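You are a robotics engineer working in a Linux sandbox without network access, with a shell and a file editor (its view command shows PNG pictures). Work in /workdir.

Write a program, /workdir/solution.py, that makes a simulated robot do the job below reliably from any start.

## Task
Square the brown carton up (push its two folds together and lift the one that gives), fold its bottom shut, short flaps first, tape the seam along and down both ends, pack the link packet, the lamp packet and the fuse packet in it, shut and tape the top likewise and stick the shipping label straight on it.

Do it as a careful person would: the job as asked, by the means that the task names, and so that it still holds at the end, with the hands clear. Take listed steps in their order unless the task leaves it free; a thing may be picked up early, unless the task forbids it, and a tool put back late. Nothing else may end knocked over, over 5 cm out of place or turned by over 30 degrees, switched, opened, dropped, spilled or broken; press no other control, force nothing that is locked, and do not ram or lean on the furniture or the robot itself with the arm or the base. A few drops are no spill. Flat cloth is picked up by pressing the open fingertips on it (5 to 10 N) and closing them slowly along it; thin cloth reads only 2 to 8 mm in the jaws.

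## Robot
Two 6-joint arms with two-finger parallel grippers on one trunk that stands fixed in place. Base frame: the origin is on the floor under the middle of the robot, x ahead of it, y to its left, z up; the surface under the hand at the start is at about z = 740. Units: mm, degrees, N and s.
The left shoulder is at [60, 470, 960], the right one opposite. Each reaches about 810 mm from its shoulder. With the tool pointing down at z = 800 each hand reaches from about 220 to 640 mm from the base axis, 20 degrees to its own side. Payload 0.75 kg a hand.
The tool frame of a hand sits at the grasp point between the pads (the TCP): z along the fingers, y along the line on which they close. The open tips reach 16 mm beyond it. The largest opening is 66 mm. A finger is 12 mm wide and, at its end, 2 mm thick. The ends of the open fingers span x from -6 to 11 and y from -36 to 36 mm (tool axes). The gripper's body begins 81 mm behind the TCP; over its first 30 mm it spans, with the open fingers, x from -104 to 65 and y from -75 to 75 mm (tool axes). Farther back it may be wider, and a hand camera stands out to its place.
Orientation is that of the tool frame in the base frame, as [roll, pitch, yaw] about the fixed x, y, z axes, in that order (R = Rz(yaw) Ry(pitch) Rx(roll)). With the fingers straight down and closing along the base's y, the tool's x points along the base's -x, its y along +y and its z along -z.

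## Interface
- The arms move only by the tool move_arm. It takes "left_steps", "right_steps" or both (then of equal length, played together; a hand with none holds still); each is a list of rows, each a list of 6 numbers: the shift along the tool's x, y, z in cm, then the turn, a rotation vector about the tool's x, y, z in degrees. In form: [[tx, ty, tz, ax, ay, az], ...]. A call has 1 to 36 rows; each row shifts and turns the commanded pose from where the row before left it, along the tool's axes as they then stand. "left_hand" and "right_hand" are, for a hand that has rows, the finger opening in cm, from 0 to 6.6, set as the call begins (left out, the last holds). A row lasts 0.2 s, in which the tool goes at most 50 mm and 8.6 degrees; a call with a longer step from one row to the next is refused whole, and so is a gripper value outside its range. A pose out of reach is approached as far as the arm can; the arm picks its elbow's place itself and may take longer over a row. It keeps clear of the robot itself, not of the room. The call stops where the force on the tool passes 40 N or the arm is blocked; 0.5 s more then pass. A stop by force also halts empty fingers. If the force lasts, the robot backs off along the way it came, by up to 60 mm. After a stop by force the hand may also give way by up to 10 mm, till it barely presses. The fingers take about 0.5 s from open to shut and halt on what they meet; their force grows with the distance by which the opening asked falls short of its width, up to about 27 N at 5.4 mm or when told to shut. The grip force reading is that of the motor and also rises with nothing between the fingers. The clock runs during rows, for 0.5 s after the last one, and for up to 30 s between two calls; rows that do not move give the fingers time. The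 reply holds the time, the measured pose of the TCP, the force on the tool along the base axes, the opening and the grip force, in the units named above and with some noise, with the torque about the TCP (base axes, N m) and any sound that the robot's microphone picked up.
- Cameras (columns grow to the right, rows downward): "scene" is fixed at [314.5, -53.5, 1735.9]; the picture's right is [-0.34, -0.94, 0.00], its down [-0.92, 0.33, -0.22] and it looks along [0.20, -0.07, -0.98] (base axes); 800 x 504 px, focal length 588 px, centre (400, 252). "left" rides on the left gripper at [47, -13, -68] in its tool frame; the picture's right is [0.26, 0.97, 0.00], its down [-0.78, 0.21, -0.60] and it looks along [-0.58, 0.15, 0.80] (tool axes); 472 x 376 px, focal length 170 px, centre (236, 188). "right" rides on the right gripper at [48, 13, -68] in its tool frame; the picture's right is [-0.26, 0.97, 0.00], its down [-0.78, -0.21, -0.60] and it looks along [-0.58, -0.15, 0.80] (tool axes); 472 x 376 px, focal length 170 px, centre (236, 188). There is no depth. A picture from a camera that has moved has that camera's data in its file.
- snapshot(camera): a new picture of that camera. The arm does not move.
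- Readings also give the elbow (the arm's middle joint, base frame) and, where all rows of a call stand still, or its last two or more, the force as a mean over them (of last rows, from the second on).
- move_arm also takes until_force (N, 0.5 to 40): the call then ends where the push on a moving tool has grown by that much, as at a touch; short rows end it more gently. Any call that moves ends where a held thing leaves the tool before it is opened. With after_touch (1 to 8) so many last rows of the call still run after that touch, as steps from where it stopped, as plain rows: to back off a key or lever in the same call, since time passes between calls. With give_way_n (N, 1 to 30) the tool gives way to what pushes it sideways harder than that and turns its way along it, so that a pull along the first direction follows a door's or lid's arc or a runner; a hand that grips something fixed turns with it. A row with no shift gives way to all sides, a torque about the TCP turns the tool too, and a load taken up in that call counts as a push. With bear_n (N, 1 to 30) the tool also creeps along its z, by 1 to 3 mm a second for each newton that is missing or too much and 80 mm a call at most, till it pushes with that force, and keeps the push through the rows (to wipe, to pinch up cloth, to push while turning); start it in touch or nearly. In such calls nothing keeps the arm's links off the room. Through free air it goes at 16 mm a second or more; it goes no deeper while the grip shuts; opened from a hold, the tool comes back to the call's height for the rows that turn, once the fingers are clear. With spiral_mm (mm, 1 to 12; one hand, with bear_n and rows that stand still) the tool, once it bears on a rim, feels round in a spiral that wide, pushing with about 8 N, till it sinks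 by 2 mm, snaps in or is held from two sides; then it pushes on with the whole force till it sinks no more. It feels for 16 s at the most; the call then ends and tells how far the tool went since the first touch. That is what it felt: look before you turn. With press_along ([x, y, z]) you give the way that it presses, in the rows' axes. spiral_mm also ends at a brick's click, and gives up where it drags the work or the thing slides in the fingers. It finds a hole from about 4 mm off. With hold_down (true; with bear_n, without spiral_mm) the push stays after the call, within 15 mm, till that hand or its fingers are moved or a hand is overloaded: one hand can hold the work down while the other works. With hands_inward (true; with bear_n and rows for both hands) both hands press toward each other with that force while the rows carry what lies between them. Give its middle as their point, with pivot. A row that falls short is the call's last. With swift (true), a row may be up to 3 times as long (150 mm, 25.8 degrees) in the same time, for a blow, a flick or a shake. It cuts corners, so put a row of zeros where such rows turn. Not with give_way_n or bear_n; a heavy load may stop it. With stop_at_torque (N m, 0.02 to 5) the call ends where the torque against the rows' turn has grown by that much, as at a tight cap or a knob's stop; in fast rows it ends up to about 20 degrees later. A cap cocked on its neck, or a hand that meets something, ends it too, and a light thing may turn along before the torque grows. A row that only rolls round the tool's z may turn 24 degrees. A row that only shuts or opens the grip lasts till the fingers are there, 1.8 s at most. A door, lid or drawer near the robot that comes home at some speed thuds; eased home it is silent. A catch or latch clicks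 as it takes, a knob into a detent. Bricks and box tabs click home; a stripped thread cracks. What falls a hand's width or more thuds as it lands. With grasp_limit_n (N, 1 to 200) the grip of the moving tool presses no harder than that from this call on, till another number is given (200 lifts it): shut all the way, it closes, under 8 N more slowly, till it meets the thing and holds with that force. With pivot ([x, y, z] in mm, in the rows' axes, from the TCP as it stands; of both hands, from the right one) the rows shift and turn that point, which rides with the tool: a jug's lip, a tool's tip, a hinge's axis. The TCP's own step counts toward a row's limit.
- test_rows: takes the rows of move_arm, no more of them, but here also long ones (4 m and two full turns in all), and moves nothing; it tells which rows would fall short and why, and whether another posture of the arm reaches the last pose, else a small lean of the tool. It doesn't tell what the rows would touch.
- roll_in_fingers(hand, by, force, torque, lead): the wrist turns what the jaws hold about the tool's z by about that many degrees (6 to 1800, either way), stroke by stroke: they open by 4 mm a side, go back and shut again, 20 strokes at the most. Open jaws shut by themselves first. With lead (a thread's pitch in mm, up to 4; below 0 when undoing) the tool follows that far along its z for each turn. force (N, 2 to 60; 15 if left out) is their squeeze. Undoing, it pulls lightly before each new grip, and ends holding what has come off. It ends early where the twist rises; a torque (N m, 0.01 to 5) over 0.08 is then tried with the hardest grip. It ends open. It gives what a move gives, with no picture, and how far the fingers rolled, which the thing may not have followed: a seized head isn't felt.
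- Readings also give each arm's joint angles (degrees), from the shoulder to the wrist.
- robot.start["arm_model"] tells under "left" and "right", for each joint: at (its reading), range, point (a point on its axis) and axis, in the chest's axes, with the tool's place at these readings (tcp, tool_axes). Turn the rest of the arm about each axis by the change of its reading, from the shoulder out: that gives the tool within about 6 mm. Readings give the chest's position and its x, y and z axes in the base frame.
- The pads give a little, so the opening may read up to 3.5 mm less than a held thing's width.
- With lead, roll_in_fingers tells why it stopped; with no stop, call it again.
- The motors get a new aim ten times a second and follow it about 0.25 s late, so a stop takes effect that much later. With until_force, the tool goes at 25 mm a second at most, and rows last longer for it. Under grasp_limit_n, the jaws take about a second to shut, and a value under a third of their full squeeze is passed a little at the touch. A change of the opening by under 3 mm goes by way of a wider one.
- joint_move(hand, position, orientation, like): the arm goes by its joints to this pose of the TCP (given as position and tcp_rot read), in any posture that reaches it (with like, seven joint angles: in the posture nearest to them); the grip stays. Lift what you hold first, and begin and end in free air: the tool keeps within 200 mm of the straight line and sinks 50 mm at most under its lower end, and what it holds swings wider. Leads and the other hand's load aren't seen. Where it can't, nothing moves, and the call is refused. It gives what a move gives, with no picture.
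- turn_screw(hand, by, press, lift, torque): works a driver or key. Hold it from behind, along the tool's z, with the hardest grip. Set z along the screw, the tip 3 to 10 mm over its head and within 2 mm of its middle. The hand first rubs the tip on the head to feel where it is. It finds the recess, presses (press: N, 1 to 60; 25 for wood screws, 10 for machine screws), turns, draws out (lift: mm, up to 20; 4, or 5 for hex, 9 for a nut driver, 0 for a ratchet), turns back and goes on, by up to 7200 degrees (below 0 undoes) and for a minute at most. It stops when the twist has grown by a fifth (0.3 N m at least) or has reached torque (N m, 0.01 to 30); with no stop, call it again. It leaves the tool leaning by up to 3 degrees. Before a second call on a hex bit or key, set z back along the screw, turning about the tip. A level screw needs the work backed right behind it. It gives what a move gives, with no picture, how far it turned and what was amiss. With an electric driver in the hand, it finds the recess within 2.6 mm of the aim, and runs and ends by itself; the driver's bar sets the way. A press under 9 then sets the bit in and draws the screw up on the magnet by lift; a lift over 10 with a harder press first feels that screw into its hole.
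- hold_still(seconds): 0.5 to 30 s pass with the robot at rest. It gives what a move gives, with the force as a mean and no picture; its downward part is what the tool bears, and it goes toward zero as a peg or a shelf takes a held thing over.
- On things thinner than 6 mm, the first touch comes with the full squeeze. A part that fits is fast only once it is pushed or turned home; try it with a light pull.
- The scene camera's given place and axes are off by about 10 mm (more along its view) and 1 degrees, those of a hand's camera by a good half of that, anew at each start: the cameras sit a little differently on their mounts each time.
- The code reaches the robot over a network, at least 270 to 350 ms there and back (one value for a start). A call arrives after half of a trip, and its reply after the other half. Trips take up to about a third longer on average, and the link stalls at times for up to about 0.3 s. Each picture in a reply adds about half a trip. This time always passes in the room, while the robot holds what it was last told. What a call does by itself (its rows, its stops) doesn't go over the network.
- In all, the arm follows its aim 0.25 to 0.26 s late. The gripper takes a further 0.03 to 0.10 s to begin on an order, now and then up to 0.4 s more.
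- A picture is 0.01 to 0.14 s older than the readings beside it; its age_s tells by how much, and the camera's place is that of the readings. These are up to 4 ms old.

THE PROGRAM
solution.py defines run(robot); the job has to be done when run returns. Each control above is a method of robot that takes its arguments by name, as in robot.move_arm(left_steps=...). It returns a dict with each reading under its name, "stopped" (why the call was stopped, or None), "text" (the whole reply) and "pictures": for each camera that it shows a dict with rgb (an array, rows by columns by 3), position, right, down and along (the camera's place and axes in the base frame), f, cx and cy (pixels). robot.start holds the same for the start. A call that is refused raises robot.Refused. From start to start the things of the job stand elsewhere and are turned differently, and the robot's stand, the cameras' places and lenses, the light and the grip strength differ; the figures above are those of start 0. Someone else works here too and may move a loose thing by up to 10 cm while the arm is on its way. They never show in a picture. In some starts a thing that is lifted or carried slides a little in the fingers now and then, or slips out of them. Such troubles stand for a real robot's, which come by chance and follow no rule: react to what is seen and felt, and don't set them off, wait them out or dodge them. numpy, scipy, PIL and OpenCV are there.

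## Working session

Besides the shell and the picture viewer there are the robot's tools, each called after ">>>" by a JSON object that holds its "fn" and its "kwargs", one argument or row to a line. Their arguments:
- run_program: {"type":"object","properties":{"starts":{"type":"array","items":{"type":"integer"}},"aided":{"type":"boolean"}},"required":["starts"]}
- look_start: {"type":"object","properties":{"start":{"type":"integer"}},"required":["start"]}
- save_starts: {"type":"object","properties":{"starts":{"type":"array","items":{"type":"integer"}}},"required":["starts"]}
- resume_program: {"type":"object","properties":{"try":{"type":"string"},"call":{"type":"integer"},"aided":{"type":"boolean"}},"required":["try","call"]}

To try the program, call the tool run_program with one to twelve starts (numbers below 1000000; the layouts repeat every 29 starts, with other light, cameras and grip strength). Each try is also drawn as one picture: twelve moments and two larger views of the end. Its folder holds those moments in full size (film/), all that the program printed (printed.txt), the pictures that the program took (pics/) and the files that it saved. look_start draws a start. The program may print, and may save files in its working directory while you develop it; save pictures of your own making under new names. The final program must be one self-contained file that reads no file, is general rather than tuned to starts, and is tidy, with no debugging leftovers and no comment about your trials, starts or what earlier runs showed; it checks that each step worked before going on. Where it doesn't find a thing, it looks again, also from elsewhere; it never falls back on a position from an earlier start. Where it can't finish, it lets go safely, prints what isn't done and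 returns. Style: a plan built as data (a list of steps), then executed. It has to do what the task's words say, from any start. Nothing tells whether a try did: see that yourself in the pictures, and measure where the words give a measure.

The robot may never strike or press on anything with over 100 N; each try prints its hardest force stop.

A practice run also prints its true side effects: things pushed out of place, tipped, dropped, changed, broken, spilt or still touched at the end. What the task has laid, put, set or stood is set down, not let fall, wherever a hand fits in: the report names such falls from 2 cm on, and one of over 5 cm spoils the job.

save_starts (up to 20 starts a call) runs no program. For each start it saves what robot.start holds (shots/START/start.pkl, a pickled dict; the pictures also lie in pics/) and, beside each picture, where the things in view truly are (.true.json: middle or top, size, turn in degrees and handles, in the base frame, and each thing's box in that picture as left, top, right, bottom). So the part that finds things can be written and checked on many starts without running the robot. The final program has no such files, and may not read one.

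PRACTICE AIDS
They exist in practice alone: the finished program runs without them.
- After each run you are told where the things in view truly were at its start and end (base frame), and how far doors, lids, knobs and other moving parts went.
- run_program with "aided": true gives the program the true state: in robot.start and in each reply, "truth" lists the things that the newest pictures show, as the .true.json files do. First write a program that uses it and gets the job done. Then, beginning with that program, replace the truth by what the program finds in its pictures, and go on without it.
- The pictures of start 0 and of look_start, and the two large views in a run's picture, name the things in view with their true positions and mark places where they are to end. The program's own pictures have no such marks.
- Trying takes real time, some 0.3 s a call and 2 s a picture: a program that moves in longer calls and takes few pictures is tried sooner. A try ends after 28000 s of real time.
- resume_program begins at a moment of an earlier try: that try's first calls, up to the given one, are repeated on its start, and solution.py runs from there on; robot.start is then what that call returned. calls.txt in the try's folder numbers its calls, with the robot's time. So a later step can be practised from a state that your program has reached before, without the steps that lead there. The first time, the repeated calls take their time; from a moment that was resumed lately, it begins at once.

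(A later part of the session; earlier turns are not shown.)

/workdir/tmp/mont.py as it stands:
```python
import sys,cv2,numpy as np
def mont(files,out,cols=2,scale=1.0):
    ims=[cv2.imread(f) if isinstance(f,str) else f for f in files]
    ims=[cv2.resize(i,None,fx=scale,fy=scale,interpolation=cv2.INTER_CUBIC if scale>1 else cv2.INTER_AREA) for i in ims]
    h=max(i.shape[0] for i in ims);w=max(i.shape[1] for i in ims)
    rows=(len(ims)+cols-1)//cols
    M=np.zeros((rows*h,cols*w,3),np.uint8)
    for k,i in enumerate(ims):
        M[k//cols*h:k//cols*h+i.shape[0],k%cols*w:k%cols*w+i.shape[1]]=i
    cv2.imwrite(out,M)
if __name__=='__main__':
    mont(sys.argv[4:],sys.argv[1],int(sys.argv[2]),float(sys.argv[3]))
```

View /workdir/tmp/a.png

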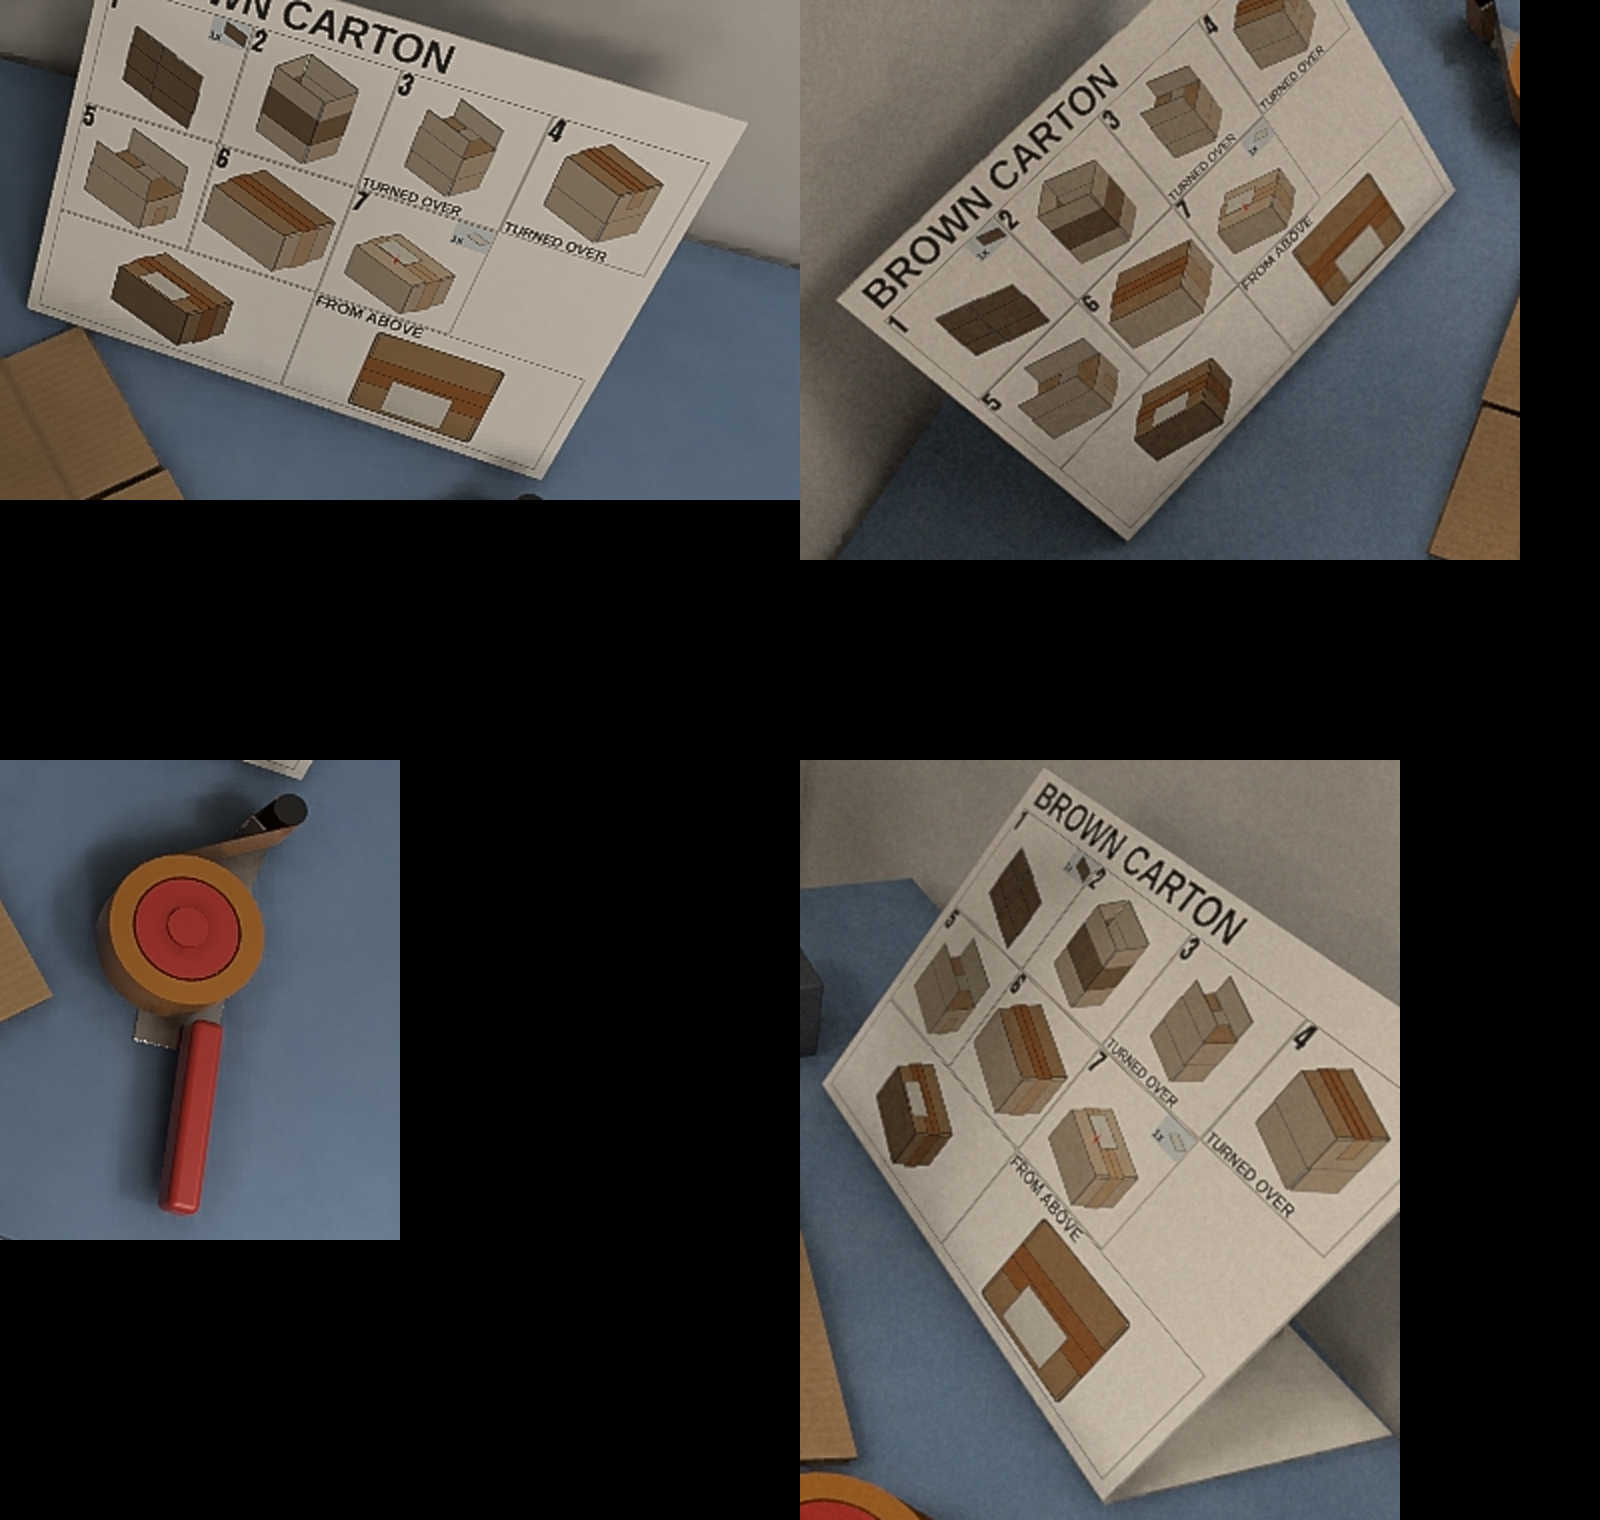

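```bash
cd /workdir; cat > solution.py <<'E'
import numpy as np, time, os
def run(robot):
    print(os.getcwd(), os.listdir('.'))
    def show(r,t0,full=False):
        if full: print(r['text']); print(r.keys(), list(r.get('pictures',{})))
        else: print(r['time_s'], r['right_position'], r['right_tcp_rot'], r['right_ft_force'], r['right_joint angles'], r['stopped'], list(r.get('pictures',{})), round(time.time()-t0,2))
    t=time.time(); r=robot.move_arm(right_steps=[[0,0,2,0,0,0]]*5); show(r,t,True); show(r,t)
    for i in range(3):
        t=time.time(); r=robot.move_arm(right_steps=[[0,0,0,0,0,0]]*2); show(r,t)
    for i in range(5):
        t=time.time(); r=robot.move_arm(right_steps=[[0,0,-0.2,0,0,0]]); show(r,t)
    for i in range(5):
        t=time.time(); r=robot.move_arm(right_steps=[[0,0,0.2,0,0,0]]); show(r,t)
    for i in range(4):
        t=time.time(); r=robot.move_arm(right_steps=[[-1,0,0,0,0,0]]*5); show(r,t)
    for i in range(4):
        t=time.time(); r=robot.move_arm(right_steps=[[1,0,0,0,0,0]]*5); show(r,t)
    t=time.time(); r=robot.test_rows(right_steps=[[-20,0,0,0,0,0]]*5); print(r, time.time()-t)
    t=time.time(); r=robot.hold_still(seconds=20); show(r,t)
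    t=time.time(); r=robot.snapshot(camera='scene'); print(r.keys(), r['text'], time.time()-t); print([x['name'] for x in r.get('truth',[])])
    t=time.time(); r=robot.joint_move(hand='right',position=[400,-450,900],orientation=[180,0,180]); show(r,t,True); show(r,t)
    t=time.time(); r=robot.snapshot(camera='right'); print(time.time()-t); print(r.get('truth',[]))
E
```

```text
(no output)
```

>>> {"fn": "run_program", "kwargs": {
  "starts": [8],
  "aided": true
}}

```text
start 8: the program ran to its end; ended at 56 s after 27 calls; force stops 0; side effects: none; picture: runs/002_start8/film.png
truly, at the start (base frame, mm): brown carton middle [470.0, -190.0, 742.0], turned -90.0 degrees; link packet middle [356.0, 18.0, 757.0], turned 134.0 degrees; brown carton inside top [428.0, -190.0, 813.0], turned -90.0 degrees; lamp packet middle [530.0, 101.0, 759.0], turned 161.0 degrees; fuse packet middle [353.0, 155.0, 755.0], turned -119.0 degrees; shipping label middle [623.0, 40.0, 815.0], turned -90.0 degrees; brown carton left bottom flap middle [390.0, -160.0, 748.0], turned to 0.0 degrees (shut 90.0, open 0.0); brown carton front bottom flap middle [386.0, -190.0, 742.0], turned to 0.0 degrees (shut 90.0, open 0.0); brown carton left wall middle [470.0, -160.0, 748.0], turned to 2.0 degrees (shut 90.0, open 0.0); brown carton back bottom flap middle [386.0, -330.0, 751.0], turned to 0.0 degrees (shut 90.0, open 0.0); brown carton back wall middle [470.0, -330.0, 751.0], turned to 178.0 degrees (shut 90.0, open 0.0); brown carton left top flap middle [550.0, -160.0, 748.0], turned to 0.0 degrees (shut 90.0, open 0.0); brown carton front top flap middle [554.0, -190.0, 742.0], turned to 0.0 degrees (shut 90.0, open 0.0); brown carton back top flap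 middle [554.0, -330.0, 751.0], turned to 0.0 degrees (shut 90.0, open 0.0); label feeder middle [656.0, 40.0, 777.0], turned -90.0 degrees
truly, at the end (base frame, mm): brown carton middle [470.0, -190.0, 742.0], turned -90.0 degrees; link packet middle [356.0, 18.0, 757.0], turned 134.0 degrees; brown carton inside top [428.0, -190.0, 813.0], turned -90.0 degrees; lamp packet middle [530.0, 101.0, 759.0], turned 161.0 degrees; fuse packet middle [353.0, 155.0, 755.0], turned -119.0 degrees; shipping label middle [623.0, 40.0, 815.0], turned -90.0 degrees; brown carton back bottom flap middle [386.0, -330.0, 751.0], turned to 0.0 degrees (shut 90.0, open 0.0); brown carton back wall middle [470.0, -330.0, 751.0], turned to 178.0 degrees (shut 90.0, open 0.0); red tape gun middle [514.0, -556.0, 769.0], turned 10.0 degrees; brown carton back top flap middle [554.0, -330.0, 751.0], turned to 0.0 degrees (shut 90.0, open 0.0); brown carton front bottom flap middle [386.0, -190.0, 742.0], turned to 0.0 degrees (shut 90.0, open 0.0); brown carton left bottom flap middle [390.0, -160.0, 748.0], turned to 0.0 degrees (shut 90.0, open 0.0); brown carton left wall middle [470.0, -160.0, 748.0], turned to 2.0 degrees (shut 90.0, open 0.0); brown carton front top flap middle [554.0, -190.0, 742.0], turned to 0.0 degrees (shut 90.0, open 0.0); brown carton left top flap middle [550.0, -160.0, 748.0], turned to 0.0 degrees (shut 90.0, open 0.0); label feeder middle [656.0, 40.0, 777.0], turned -90.0 degrees
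truly, parts that move: brown carton left bottom flap turns from 90 (shut) to 0 (open) degrees: 0 at the start, 0 to 0 on the way, 0 at the end; brown carton front bottom flap turns from 90 (shut) to 0 (open) degrees: 0 at the start, 0 to 0 on the way, 0 at the end; brown carton left wall turns from 90 (shut) to 0 (open) degrees: 2 at the start, 2 to 2 on the way, 2 at the end; brown carton back bottom flap turns from 90 (shut) to 0 (open) degrees: 0 at the start, 0 to 0 on the way, 0 at the end; brown carton back wall turns from 90 (shut) to 0 (open) degrees: 178 at the start, 178 to 178 on the way, 178 at the end; brown carton left top flap turns from 90 (shut) to 0 (open) degrees: 0 at the start, 0 to 0 on the way, 0 at the end; brown carton front top flap turns from 90 (shut) to 0 (open) degrees: 0 at the start, 0 to 0 on the way, 0 at the end; brown carton back top flap turns from 90 (shut) to 0 (open) degrees: 0 at the start, 0 to 0 on the way, 0 at the end
': -90.0}, {'name': 'lamp packet', 'centre': [530.0, 101.0, 759.0], 'size': [52.0, 85.0, 38.0], 'yaw': 161.0, 'tilt': 0, 'foot_top_z': [740.0, 778.0]}, {'name': 'fuse packet', 'centre': [353.0, 155.0, 755.0], 'size': [45.0, 85.0, 30.0], 'yaw': -119.0, 'tilt': 0, 'foot_top_z': [740.0, 770.0]}, {'name': 'shipping label', 'centre': [623.0, 40.0, 815.0], 'size': [60.0, 100.0, 0.0], 'yaw': -90.0, 'tilt': 0, 'foot_top_z': [814.0, 816.0]}, {'name': 'brown carton back bottom flap', 'centre': [386.0, -330.0, 751.0], 'handles': [[359.0, -362.0, 751.0]], 'moves': 'turns', 'axis': [0.0, -1.0, 0.0], 'pivot': [422.0, -330.0, 751.0], 'now': 0.0, 'shut_open': [90.0, 0.0]}, {'name': 'brown carton back wall', 'centre': [470.0, -330.0, 751.0], 'moves': 'turns', 'axis': [-1.0, 0.0, 0.0], 'pivot': [470.0, -430.0, 749.0], 'now': 178.0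, 'shut_open': [90.0, 0.0]}, {'name': 'red tape gun', 'centre': [514.0, -556.0, 769.0], 'size': [307.0, 125.0, 58.0], 'yaw': 10.0, 'tilt': 0, 'foot_top_z': [740.0, 798.0], 'handles': [[425.0, -589.0, 769.0]]}, {'name': 'brown carton back top flap', 'centre': [554.0, -330.0, 751.0], 'handles': [[581.0, -330.0, 751.0]], 'moves': 'turns', 'axis': [0.0, 1.0, 0.0], 'pivot': [518.0, -330.0, 751.0], 'now': 0.0, 'shut_open': [90.0, 0.0]}, {'name': 'brown carton front bottom flap', 'centre': [386.0, -190.0, 742.0], 'handles': [[359.0, -158.0, 742.0]], 'moves': 'turns', 'axis': [0.0, 1.0, 0.0], 'pivot': [422.0, -190.0, 742.0], 'now': 0.0, 'shut_open': [90.0, 0.0]}, {'name': 'brown carton left bottom flap', 'centre': [390.0, -160.0, 748.0], 'handles': [[363.0, -182.0, 749.0]], 'moves': 'turns', 'axis': [0.0, -1.0, 0.03], 'pivot': [426.0, -160.0, 748.0], 'now': 0.0, 'shut_open': [90.0, 0.0]}, {'name': 'brown carton left wall', 'centre': [470.0, -160.0, 748.0], 'moves': 'turns', 'axis': [-1.0, 0.0, 0.0], 'pivot': [470.0, -230.0, 749.0], 'now': 2.0, 'shut_open': [90.0, 0.0]}, {'name': 'brown carton front top flap', 'centre': [554.0, -190.0, 742.0], 'handles': [[581.0, -190.0, 742.0]], 'moves': 'turns', 'axis': [0.0, -1.0, 0.0], 'pivot': [518.0, -190.0, 742.0], 'now': 0.0, 'shut_open': [90.0, 0.0]}, {'name': 'brown carton left top flap', 'centre': [550.0, -160.0, 748.0], 'handles': [[577.0, -160.0, 748.0]], 'moves': 'turns', 'axis': [0.0, 1.0, -0.03], 'pivot': [514.0, -160.0, 748.0], 'now': 0.0, 'shut_open': [90.0, 0.0]}, {'name': 'label feeder', 'centre': [656.0, 40.0, 777.0], 'size': [120.0, 118.0, 75.0], 'yaw': -90.0, 'tilt': 0, 'foot_top_z': [740.0, 815.0]}]
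```

```bash
cd /workdir; ls -R runs/002_start8 | head -40; head -c 7000 runs/002_start8/printed.txt | cut -c1-600; head -5 runs/002_start8/calls.txt
```

```text
runs/002_start8:
calls.txt
film
film.png
pics
printed.txt
solution.py

runs/002_start8/film:
00_0s.png
01_6s.png
02_6s.png
03_11s.png
04_16s.png
05_22s.png
06_22s.png
07_28s.png
08_53s.png
09_53s.png
10_53s.png
11_56s.png

runs/002_start8/pics:
000_left.json
000_left.png
000_right.json
000_right.png
000_scene.json
000_scene.png
031_scene.json
031_scene.png
033_right.json
033_right.png
/workdir/runs/002_start8 ['.link', 'solution.py', 'printed.txt', 'pics']
time_s: 1.7
left_position: [332.8, 116.7, 1029.5]
left_tcp_rot: [179.3, -0.5, 179.7]
left_ft_force: [1.6, -1.1, 1.3]
left_moment: [0.17, 0.1, -0.02]
left_gripper_width: 65.9
left_finger_force: 0.1
left_joint angles: [52.3, 18.0, 0.0, 71.5, 0.0, 91.4, 51.9]
left_elbow: [151.0, 352.2, 1227.2]
right_position: [365.3, -200.3, 941.3]
right_tcp_rot: [180.0, -0.2, -179.7]
right_ft_force: [0.1, -0.9, 3.0]
right_moment: [-0.06, 0.1, -0.02]
right_gripper_width: 65.9
right_finger_force: 0.1
right_joint angles: [41.4, 12.9, 0.0, 96.3, 0.2, 71.1, 41.0]
right_elbow: [154.0, -388.1, 1239.1]
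right joints allow a turn about the tool's z of: [130.0, -210.0]
chest position: [-0.1, 0.1, 960.1]
chest axes: [[1.0, 0.0, 0.0], [0.0, 1.0, 0.0], [0.0, 0.0, 1.0]]
dict_keys(['stopped', 'text', 'time_s', 'left_position', 'left_tcp_rot', 'left_ft_force', 'left_moment', 'left_gripper_width', 'left_finger_force', 'left_joint angles', 'left_elbow', 'right_position', 'right_tcp_rot', 'right_ft_force', 'right_moment', 'right_gripper_width', 'right_finger_force', 'right_joint angles', 'right_elbow', "right joints allow a turn about the tool's z of", 'chest position', 'chest axes', 'truth', 'pictures']) []
1.7 [365.3, -200.3, 941.3] [180.0, -0.2, -179.7] [0.1, -0.9, 3.0] [41.4, 12.9, 0.0, 96.3, 0.2, 71.1, 41.0] None [] 1.93
3.0 [365.2, -200.3, 940.8] [180.0, -0.2, -179.7] [-0.2, -0.1, 2.3] [41.4, 12.9, 0.0, 96.3, 0.2, 71.0, 41.0] None [] 1.35
4.3 [365.3, -200.5, 940.6] [180.0, -0.3, -179.7] [-0.6, 0.1, 2.7] [41.4, 12.9, 0.0, 96.4, 0.2, 71.0, 41.0] None [] 1.36
5.6 [365.4, -200.5, 939.3] [-179.9, -0.4, -179.7] [-1.5, -1.1, 1.3] [41.4, 13.0, 0.0, 96.4, 0.2, 71.0, 41.0] None [] 1.36
6.7 [365.4, -200.5, 939.2] [-179.9, -0.4, -179.7] [-2.1, -2.0, -0.1] [41.4, 13.0, 0.0, 96.4, 0.2, 71.0, 41.0] None [] 1.82
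7.7 [364.5, -200.9, 939.5] [-179.7, -0.6, -179.7] [-3.1, -3.0, -1.6] [41.4, 13.0, 0.0, 96.4, 0.2, 71.3, 41.0] None [] 1.22
8.9 [364.2, -201.2, 939.8] [-179.6, -0.7, -179.7] [-3.8, -2.7, -1.6] [41.4, 13.1, 0.0, 96.2, 0.2, 71.6, 41.0] None [] 1.37
9.9 [363.8, -201.6, 940.9] [-179.4, -0.9, -179.7] [-2.3, -3.1, -2.2] [41.4, 13.1, 0.0, 96.1, 0.2, 72.0, 41.0] None [] 1.18
11.0 [364.2, -201.2, 942.2] [-179.4, -0.9, -179.7] [-2.6, -1.6, -2.7] [41.4, 13.1, 0.0, 95.8, 0.2, 72.3, 41.0] None [] 1.15
12.1 [364.4, -201.0, 942.3] [-179.4, -0.9, -179.7] [0.4, -1.4, -0.3] [41.4, 13.1, 0.0, 95.7, 0.2, 72.3, 41.0] None [] 1.82
13.2 [364.8, -200.7, 942.3] [-179.5, -0.8, -179.7] [-1.1, -1.8, 0.6] [41.4, 13.1, 0.0, 95.7, 0.2, 72.1, 41.0] None [] 1.33
14.3 [365.7, -199.7, 942.4] [-179.7, -0.5, -179.7] [-0.1, -0.4, 2.8] [41.4, 13.1, 0.0, 95.7, 0.2, 71.8, 41.0] None [] 1.28
15.4 [366.3, -199.3, 941.5] [-179.9, -0.3, -179.7] [0.3, -0.3, 2.1] [41.4, 13.1, 0.0, 95.9, 0.2, 71.3, 41.0] None [] 1.25
16.5 [365.8, -200.0, 939.4] [-179.9, -0.3, -179.7] [0.8, 0.4, 2.4] [41.4, 13.1, 0.0, 96.3, 0.2, 71.0, 41.0] None [] 1.12
18.3 [412.7, -201.1, 936.6] [-179.7, -0.6, -179.7] [-5.7, -4.0, -1.2] [37.2, 19.9, 0.0, 86.6, 0.2, 74.1, 36.8] None [] 2.73
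20.2 [464.0, -199.2, 935.7] [-179.8, -0.6, -179.7] [-5.9, -3.9, -1.6] [33.8, 28.3, 0.0, 73.3, 0.2, 79.1, 33.4] None [] 2.03
22.1 [514.5, -198.6, 935.7] [-179.8, -0.7, -179.7] [-8.6, -4.4, -1.5] [30.8, 38.3, 0.0, 56.2, 0.2, 86.2, 30.5] None [] 1.98
23.9 [565.5, -198.6, 934.5] [-179.8, -0.7, -179.8] [-9.5, -5.1, -1.9] [28.2, 55.9, 0.0, 23.5, 0.2, 101.4, 27.9] None [] 2.59
25.8 [517.1, -200.7, 922.5] [-179.0, -1.9, -179.7] [11.1, 7.7, 0.8] [30.4, 40.3, 0.0, 55.0, 0.2, 86.9, 30.1] None [] 2.0
27.7 [467.0, -200.4, 925.0] [-179.0, -1.7, -179.7] [9.4, 5.0, 0.0] [33.5, 30.2, 0.0, 72.3, 0.2, 79.6, 33.1] None [] 1.91
29.6 [416.0, -200.5, 926.7] [-179.0, -1.5, -179.7] [7.4, 5.4, 0.4] [37.1, 21.8, 0.0, 85.7, 0.2, 74.3, 36.7] None [] 2.62
31.5 [366.9, -201.5, 930.2] [-179.1, -1.3, -179.7] [6.1, 5.4, 0.4] [41.1, 14.5, 0.0, 96.2, 0.2, 71.0, 40.7] None [] 1.96
{'stopped': None, 'text': 'right hand would fall short: row 2, 3, 4, 5 (row 2: the arm is stretched; short by 199.0 mm and 0.0 degrees; no clear posture reaches the last pose from here)', 'right hand would fall short': 'row 2, 3, 4, 5 (row 2: the arm is stretched; short by 199.0 mm and 0.0 degrees; no clear posture reaches the last pose from here)', 'truth': [{'name': 'brown carton', 'centre': [470.0, -190.0, 742.0], 'size': [200.0, 96.0, 4.0], 'yaw': -90.0, 'tilt': 0, 'foot_top_z': [740.0, 743.0]}, {'name': 'link packet', 'centre': [356.0, 18.0, 757.0], 'size': [50.0, 110.0, 35.0], 'yaw': 134
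1 1.7 s move_arm
2 3.0 s move_arm
3 4.3 s move_arm
4 5.6 s move_arm
5 6.7 s move_arm
```

```bash
cd /workdir; tail -n +44 runs/002_start8/printed.txt | cut -c1-250 | grep -v "^left_\|^chest"; tail -5 runs/002_start8/calls.txt; python3 -c "
import cv2;print(cv2.imread('runs/002_start8/film.png').shape, cv2.imread('runs/002_start8/film/00_0s.png').shape)"; pip list 2>/dev/null
```

```text
31.5 [366.9, -201.5, 930.2] [-179.1, -1.3, -179.7] [6.1, 5.4, 0.4] [41.1, 14.5, 0.0, 96.2, 0.2, 71.0, 40.7] None [] 1.96
{'stopped': None, 'text': 'right hand would fall short: row 2, 3, 4, 5 (row 2: the arm is stretched; short by 199.0 mm and 0.0 degrees; no clear posture reaches the last pose from here)', 'right hand would fall short': 'row 2, 3, 4, 5 (row 2: the arm
52.9 [365.9, -201.6, 932.0] [-179.3, -1.0, -179.7] [2.1, 1.7, -0.4] [41.2, 14.0, 0.0, 96.5, 0.1, 70.8, 40.8] None [] 14.08
dict_keys(['stopped', 'text', 'taken', 'truth', 'pictures']) taken 1.6077580451965332
['brown carton', 'link packet', 'brown carton inside', 'lamp packet', 'fuse packet', 'shipping label', 'brown carton left bottom flap', 'brown carton front bottom flap', 'brown carton left wall', 'brown carton back bottom flap', 'brown carton back wa
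time_s: 55.2
right_position: [397.2, -449.2, 891.8]
right_tcp_rot: [180.0, -1.5, 179.9]
right_ft_force: [6.2, 0.4, -0.9]
right_moment: [-0.03, 0.15, -0.03]
right_gripper_width: 65.9
right_finger_force: 0.0
right_joint angles: [3.5, 5.9, 0.0, 116.5, 0.1, 59.1, 3.5]
right_elbow: [149.8, -465.0, 1252.1]
dict_keys(['stopped', 'text', 'time_s', 'left_position', 'left_tcp_rot', 'left_ft_force', 'left_moment', 'left_gripper_width', 'left_finger_force', 'left_joint angles', 'left_elbow', 'right_position', 'right_tcp_rot', 'right_ft_force', 'right_moment'
55.2 [397.2, -449.2, 891.8] [180.0, -1.5, 179.9] [6.2, 0.4, -0.9] [3.5, 5.9, 0.0, 116.5, 0.1, 59.1, 3.5] None [] 2.01
1.300206184387207
[{'name': 'brown carton', 'centre': [470.0, -190.0, 742.0], 'size': [200.0, 96.0, 4.0], 'yaw': -90.0, 'tilt': 0, 'foot_top_z': [740.0, 743.0]}, {'name': 'link packet', 'centre': [356.0, 18.0, 757.0], 'size': [50.0, 110.0, 35.0], 'yaw': 134.0, 'tilt':
23 31.9 s test_rows
24 52.9 s hold_still
25 53.2 s snapshot
26 55.2 s joint_move
27 55.6 s snapshot
(1000, 1280, 3) (400, 640, 3)
```

View /workdir/runs/002_start8/film.png

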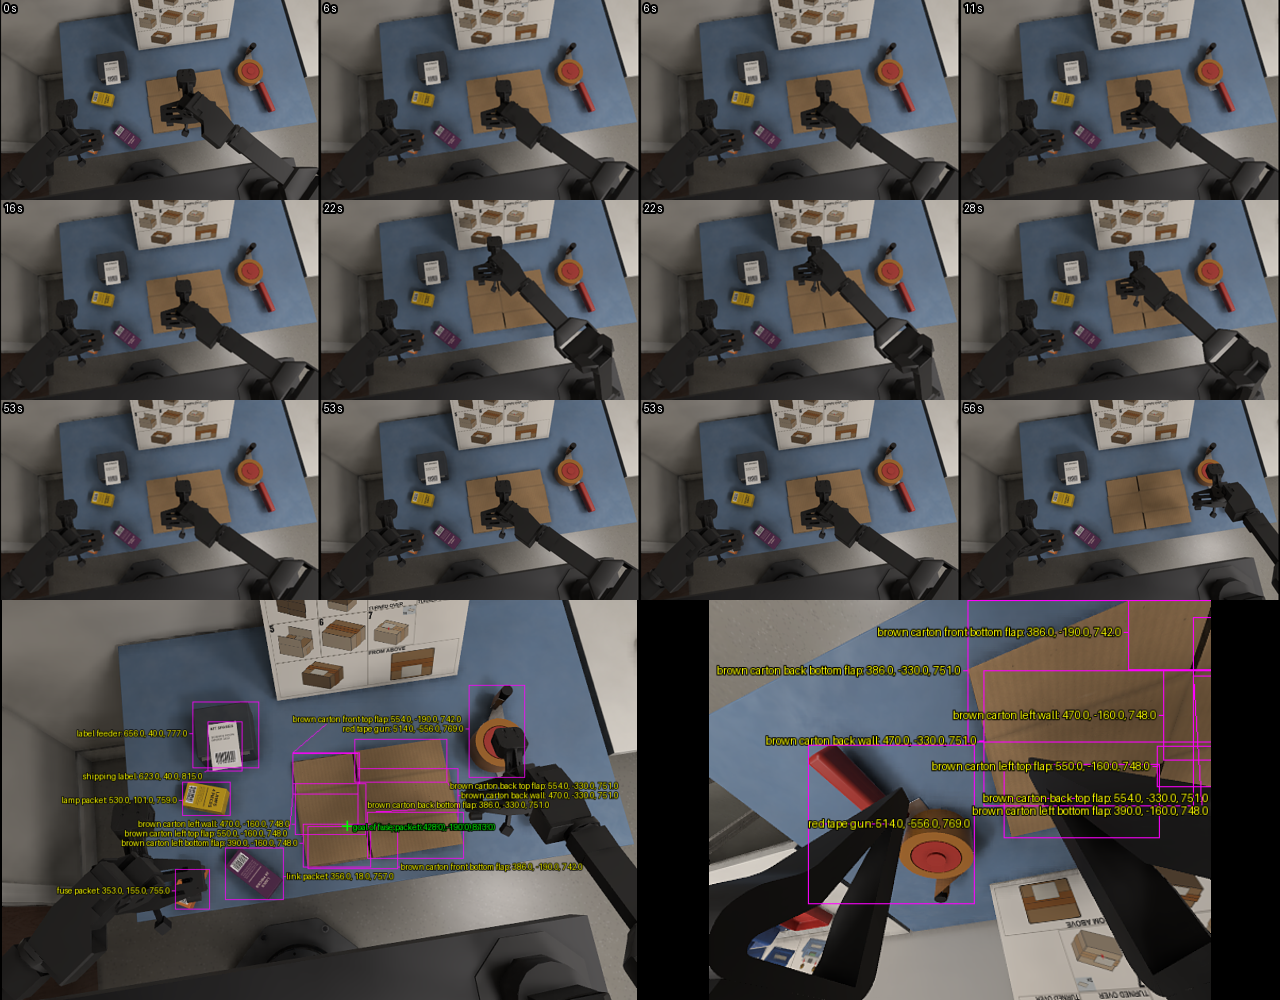

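```bash
cd /workdir; mkdir -p dev; cat > dev/base.py <<'E'
import numpy as np, cv2, pickle, time
from scipy.spatial.transform import Rotation as Rot
from scipy.optimize import least_squares
np.set_printoptions(precision=1, suppress=True, linewidth=200)
J6=[0,1,3,4,5,6]
def unit(v):
    v=np.asarray(v,float); return v/np.linalg.norm(v)
def rot(axis,deg): return Rot.from_rotvec(unit(axis)*np.radians(deg)).as_matrix()
def pose(p=(0,0,0),R=np.eye(3)):
    T=np.eye(4); T[:3,:3]=R; T[:3,3]=p; return T
def inv(T):
    return pose(-T[:3,:3].T@T[:3,3],T[:3,:3].T)
def app(T,P): return np.asarray(P,float)@T[:3,:3].T+T[:3,3]
def aim(z,x=None,y=None):
    z=unit(z)
    if x is not None:
        x=np.asarray(x,float); x=unit(x-z*(x@z)); return np.c_[x,np.cross(z,x),z]
    y=np.asarray(y,float); y=unit(y-z*(y@z)); return np.c_[np.cross(y,z),y,z]
def blend(A,B,s):
    r=Rot.from_matrix(A[:3,:3].T@B[:3,:3]).as_rotvec()
    return pose(A[:3,3]+(B[:3,3]-A[:3,3])*s,A[:3,:3]@Rot.from_rotvec(r*s).as_matrix())
def gap(A,B):
    return np.linalg.norm(A[:3,3]-B[:3,3]),np.degrees(Rot.from_matrix(A[:3,:3].T@B[:3,:3]).magnitude())
class Chain:
    def __init__(s,start,side):
        m=start['arm_model'][side]
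        s.at=np.array(m['at'])[J6]; s.rng=np.array(m['range'])[J6]
        s.pt=np.array(m['point'])[J6]+[0,0,960]; s.ax=np.array([unit(m['axis'][j]) for j in J6])
        R=Rot.from_matrix(np.array(m['tool_axes']).T).as_matrix()
        s.T0=pose(np.array(m['tcp'])+[0,0,960],R)
    def fk(s,q,jac=False):
        T=np.eye(4); P=[];A=[]
        for i in range(6):
            P.append(app(T,s.pt[i])); A.append(T[:3,:3]@s.ax[i])
            R=cv2.Rodrigues(s.ax[i]*np.radians(q[i]-s.at[i]))[0]
            T=T@pose(s.pt[i]-R@s.pt[i],R)
        T=T@s.T0
        if not jac: return T
        P=np.array(P);A=np.array(A)
        return T,np.r_[np.cross(A,T[:3,3]-P).T,A.T],P,A
    def ik(s,G,q):
        q=np.array(q,float)
        for k in range(60):
            T,J,_,_=s.fk(q,True)
            e=np.r_[G[:3,3]-T[:3,3],200*Rot.from_matrix(G[:3,:3]@T[:3,:3].T).as_rotvec()]
            if np.linalg.norm(e)<.02: break
            J=J*np.array([1,1,1,200,200,200])[:,None]
            d=np.degrees(np.linalg.solve(J.T@J+25*np.eye(6),J.T@e))
            q=np.clip(q+d*min(1,20/abs(d).max()),s.rng[:,0],s.rng[:,1])
        return q,np.linalg.norm(e)
def read_pose(r,side): return pose(r[side+'_position'],Rot.from_euler('xyz',r[side+'_tcp_rot'],degrees=True).as_matrix())
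def project(c,P):
    d=np.asarray(P,float)-c['position']; z=d@c['along']
    return np.stack([c['cx']+c['f']*(d@c['right'])/z,c['cy']+c['f']*(d@c['down'])/z],-1)
class Bot:
    def __init__(s,robot):
        s.robot=robot; s.r=robot.start; s.cmd={h:read_pose(s.r,h) for h in ('left','right')}; s.log=[]; s.shots=[]
    def note(s,r,tag=''):
        s.r=r; s.log.append((tag,{k:v for k,v in r.items() if k not in('pictures','text')},{h:T.copy() for h,T in s.cmd.items()}))
        if r['stopped']: print('STOP',r['stopped'])
    def jump(s,h,T,**kw):
        r=s.robot.joint_move(hand=h,position=T[:3,3].tolist(),orientation=Rot.from_matrix(T[:3,:3]).as_euler('xyz',degrees=True).tolist(),**kw)
        s.cmd[h]=T; s.note(r,'jump')
    def go(s,left=None,right=None,v=40,w=8,**kw):
        G={h:T for h,T in (('left',left),('right',right)) if T is not None}
        n=int(max(1,*[np.ceil(max(gap(s.cmd[h],T)[0]/v,gap(s.cmd[h],T)[1]/w)) for h,T in G.items()]))
        for h,T in G.items():
            Ts=[blend(s.cmd[h],T,k/n) for k in range(n+1)]
            D=[inv(a)@b for a,b in zip(Ts,Ts[1:])]
            kw[h+'_steps']=[np.r_[d[:3,3]/10,Rot.from_matrix(d[:3,:3]).as_rotvec(degrees=True)].tolist() for d in D]
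            s.cmd[h]=T
        s.note(s.robot.move_arm(**kw),'go')
    def snap(s,c):
        r=s.robot.snapshot(camera=c); s.shots.append((c,r['pictures'][c],s.log[-1][1] if s.log else s.r,r.get('truth'))); return r['pictures'][c]
    def save(s): pickle.dump((s.robot.start,s.log,s.shots),open('data.pkl','wb'))
E
cat > solution.py <<'E'
import sys; sys.path.insert(0,'/workdir/dev')
from base import *
CAM={'left':([47,-13,-68],[0.26,0.97,0],[-0.58,0.15,0.80]),'right':([48,13,-68],[-0.26,0.97,0],[-0.58,-0.15,0.80])}
def run(robot):
    b=Bot(robot); ch={h:Chain(robot.start,h) for h in CAM}
    def view(h,eye,at,minz=790):
        p,r,a=CAM[h]; C=pose(p,aim(a,x=r)); best=None
        q0=np.array(b.r[h+'_joint angles'])[J6]
        for roll in range(0,360,15):
            R=aim(np.subtract(at,eye),y=[0.01,0,1])@rot([0,0,1],roll)
            T=pose(eye,R)@inv(C); q,e=ch[h].ik(T,ch[h].at)
            low=app(T,[[0,36,16],[0,-36,16],[65,75,-81],[65,-75,-81],[-104,0,-81]])[:,2].min()
            c=abs(q[3])+abs(q[5])*.5+abs(q[4]-60)*.5
            if e<1 and low>minz and (best is None or c<best[0]): best=(c,T,q)
        if best is None: print('no view',h,eye); return
        try: b.jump(h,best[1],like=np.insert(best[2],2,0).tolist())
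        except robot.Refused as e: print('refused',e); return
        b.snap(h); print(h,eye,best[2],b.r[h+'_joint angles'],len(b.shots))
    D=aim([0,0,-1],x=[-1,0,0])
    b.jump('left',pose([300,400,1000],D)); b.jump('right',pose([250,-700,1000],D)); b.snap('scene')
    view('right',[480,-560,950],[600,-550,770],810)
    view('right',[590,-550,920],[620,-550,770],810)
    view('right',[520,-440,870],[630,-550,770],770)
    view('right',[520,-440,960],[530,-550,770],770)
    view('right',[520,-680,960],[530,-550,770],770)
    view('right',[540,-690,860],[630,-560,770],770)
    b.jump('right',pose([400,-600,1000],D))
    b.jump('right',pose([400,-90,950],D))
    view('left',[420,40,900],[600,40,800],810)
    view('left',[500,220,860],[600,40,800],790)
    view('left',[400,160,1030],[400,-90,1000],810)
    b.go(right=b.cmd['right'],right_hand=0); b.snap('left'); b.snap('right')
    b.jump('right',pose([400,-90,950],rot([0,0,1],90)@D)); b.snap('left')
    b.go(right=b.cmd['right'],right_hand=6.6); b.snap('left'); b.snap('scene')
    b.save()
E
```

```text
(no output)
```

>>> {"fn": "run_program", "kwargs": {
  "starts": [8],
  "aided": true
}}

```text
start 8: the program ran to its end; ended at 43 s after 31 calls; force stops 0; side effects: none; picture: runs/003_start8/film.png
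truly, at the start (base frame, mm): brown carton middle [470.0, -190.0, 742.0], turned -90.0 degrees; link packet middle [356.0, 18.0, 757.0], turned 134.0 degrees; brown carton inside top [428.0, -190.0, 813.0], turned -90.0 degrees; lamp packet middle [530.0, 101.0, 759.0], turned 161.0 degrees; fuse packet middle [353.0, 155.0, 755.0], turned -119.0 degrees; shipping label middle [623.0, 40.0, 815.0], turned -90.0 degrees; brown carton left bottom flap middle [390.0, -160.0, 748.0], turned to 0.0 degrees (shut 90.0, open 0.0); brown carton front bottom flap middle [386.0, -190.0, 742.0], turned to 0.0 degrees (shut 90.0, open 0.0); brown carton left wall middle [470.0, -160.0, 748.0], turned to 2.0 degrees (shut 90.0, open 0.0); brown carton back bottom flap middle [386.0, -330.0, 751.0], turned to 0.0 degrees (shut 90.0, open 0.0); brown carton back wall middle [470.0, -330.0, 751.0], turned to 178.0 degrees (shut 90.0, open 0.0); brown carton left top flap middle [550.0, -160.0, 748.0], turned to 0.0 degrees (shut 90.0, open 0.0); brown carton front top flap middle [554.0, -190.0, 742.0], turned to 0.0 degrees (shut 90.0, open 0.0); brown carton back top flap middle [554.0, -330.0, 751.0], turned to 0.0 degrees (shut 90.0, open 0.0); label feeder middle [656.0, 40.0, 777.0], turned -90.0 degrees
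truly, at the end (base frame, mm): brown carton middle [470.0, -190.0, 742.0], turned -90.0 degrees; link packet middle [356.0, 18.0, 757.0], turned 134.0 degrees; brown carton inside top [428.0, -190.0, 813.0], turned -90.0 degrees; lamp packet middle [530.0, 101.0, 759.0], turned 161.0 degrees; fuse packet middle [353.0, 155.0, 755.0], turned -119.0 degrees; shipping label middle [623.0, 40.0, 815.0], turned -90.0 degrees; brown carton left bottom flap middle [390.0, -160.0, 748.0], turned to 0.0 degrees (shut 90.0, open 0.0); brown carton left wall middle [470.0, -160.0, 748.0], turned to 2.0 degrees (shut 90.0, open 0.0); brown carton front bottom flap middle [386.0, -190.0, 742.0], turned to 0.0 degrees (shut 90.0, open 0.0); brown carton left top flap middle [550.0, -160.0, 748.0], turned to 0.0 degrees (shut 90.0, open 0.0); brown carton front top flap middle [554.0, -190.0, 742.0], turned to 0.0 degrees (shut 90.0, open 0.0); brown carton back bottom flap middle [386.0, -330.0, 751.0], turned to 0.0 degrees (shut 90.0, open 0.0); brown carton back wall middle [470.0, -330.0, 751.0], turned to 178.0 degrees (shut 90.0, open 0.0); label feeder middle [656.0, 40.0, 777.0], turned -90.0 degrees; brown carton back top flap middle [554.0, -330.0, 751.0], turned to 0.0 degrees (shut 90.0, open 0.0)
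truly, parts that move: brown carton left bottom flap turns from 90 (shut) to 0 (open) degrees: 0 at the start, 0 to 0 on the way, 0 at the end; brown carton front bottom flap turns from 90 (shut) to 0 (open) degrees: 0 at the start, 0 to 0 on the way, 0 at the end; brown carton left wall turns from 90 (shut) to 0 (open) degrees: 2 at the start, 2 to 2 on the way, 2 at the end; brown carton back bottom flap turns from 90 (shut) to 0 (open) degrees: 0 at the start, 0 to 0 on the way, 0 at the end; brown carton back wall turns from 90 (shut) to 0 (open) degrees: 178 at the start, 178 to 178 on the way, 178 at the end; brown carton left top flap turns from 90 (shut) to 0 (open) degrees: 0 at the start, 0 to 0 on the way, 0 at the end; brown carton front top flap turns from 90 (shut) to 0 (open) degrees: 0 at the start, 0 to 0 on the way, 0 at the end; brown carton back top flap turns from 90 (shut) to 0 (open) degrees: 0 at the start, 0 to 0 on the way, 0 at the end
right [480, -560, 950] [-10.1  30.7  80.5  -1.   71.7 -29.4] [-9.9, 31.0, 0.0, 81.3, -1.1, 71.9, -29.1] 2
right [590, -550, 920] [-19.6  58.4  44.3  33.   90.5  33.1] [-19.5, 59.1, 0.0, 44.6, 32.3, 90.7, 33.3] 3
right [520, -440, 870] [  6.4  37.1  84.3 -27.7  55.9  41. ] [6.3, 39.2, 0.0, 84.3, -27.2, 56.1, 40.8] 4
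right [520, -440, 960] [-1.5 39.4 65.6  0.2 93.5 42.2] [-1.4, 39.9, 0.0, 66.3, -0.1, 93.3, 42.0] 5
right [520, -680, 960] [ -18.4   31.3   77.3   -2.6   71.2 -117.2] [-18.2, 33.3, 0.0, 77.6, -2.5, 71.1, -117.0] 6
right [540, -690, 860] [ -25.4   45.5   69.5   26.1   63.6 -106.6] [-25.3, 45.6, 0.0, 70.8, 25.4, 63.2, -106.8] 7
left [420, 40, 900] [ 50.8  48.5  55.8 -21.2  61.9  43.8] [50.9, 49.0, 0.0, 56.3, -20.8, 62.4, 43.6] 8
left [500, 220, 860] [ 33.1  33.2  98.3  17.4   5.1 -77.4] [33.1, 35.1, 0.0, 98.4, 19.0, 5.6, -78.9] 9
left [400, 160, 1030] [ 33.7  19.3  84.5  49.7  64.9 -80.2] [33.6, 21.0, 0.0, 85.5, 49.1, 64.4, -80.0] 10
```

```bash
cd /workdir; ls runs/003_start8/pics | grep png | tr '\n' ' '; python3 tmp/mont.py tmp/a.png 3 1.3 $(ls runs/003_start8/pics/*right.png | tail -n +2 | head -6);  python3 tmp/mont.py tmp/b.png 3 1.3 $(ls runs/003_start8/pics/*left.png | tail -n +2)
```

```text
000_left.png 000_right.png 000_scene.png 003_scene.png 005_right.png 007_right.png 010_right.png 012_right.png 015_right.png 017_right.png 022_left.png 025_left.png 027_left.png 029_left.png 031_right.png 033_left.png 035_left.png 037_scene.png 
```

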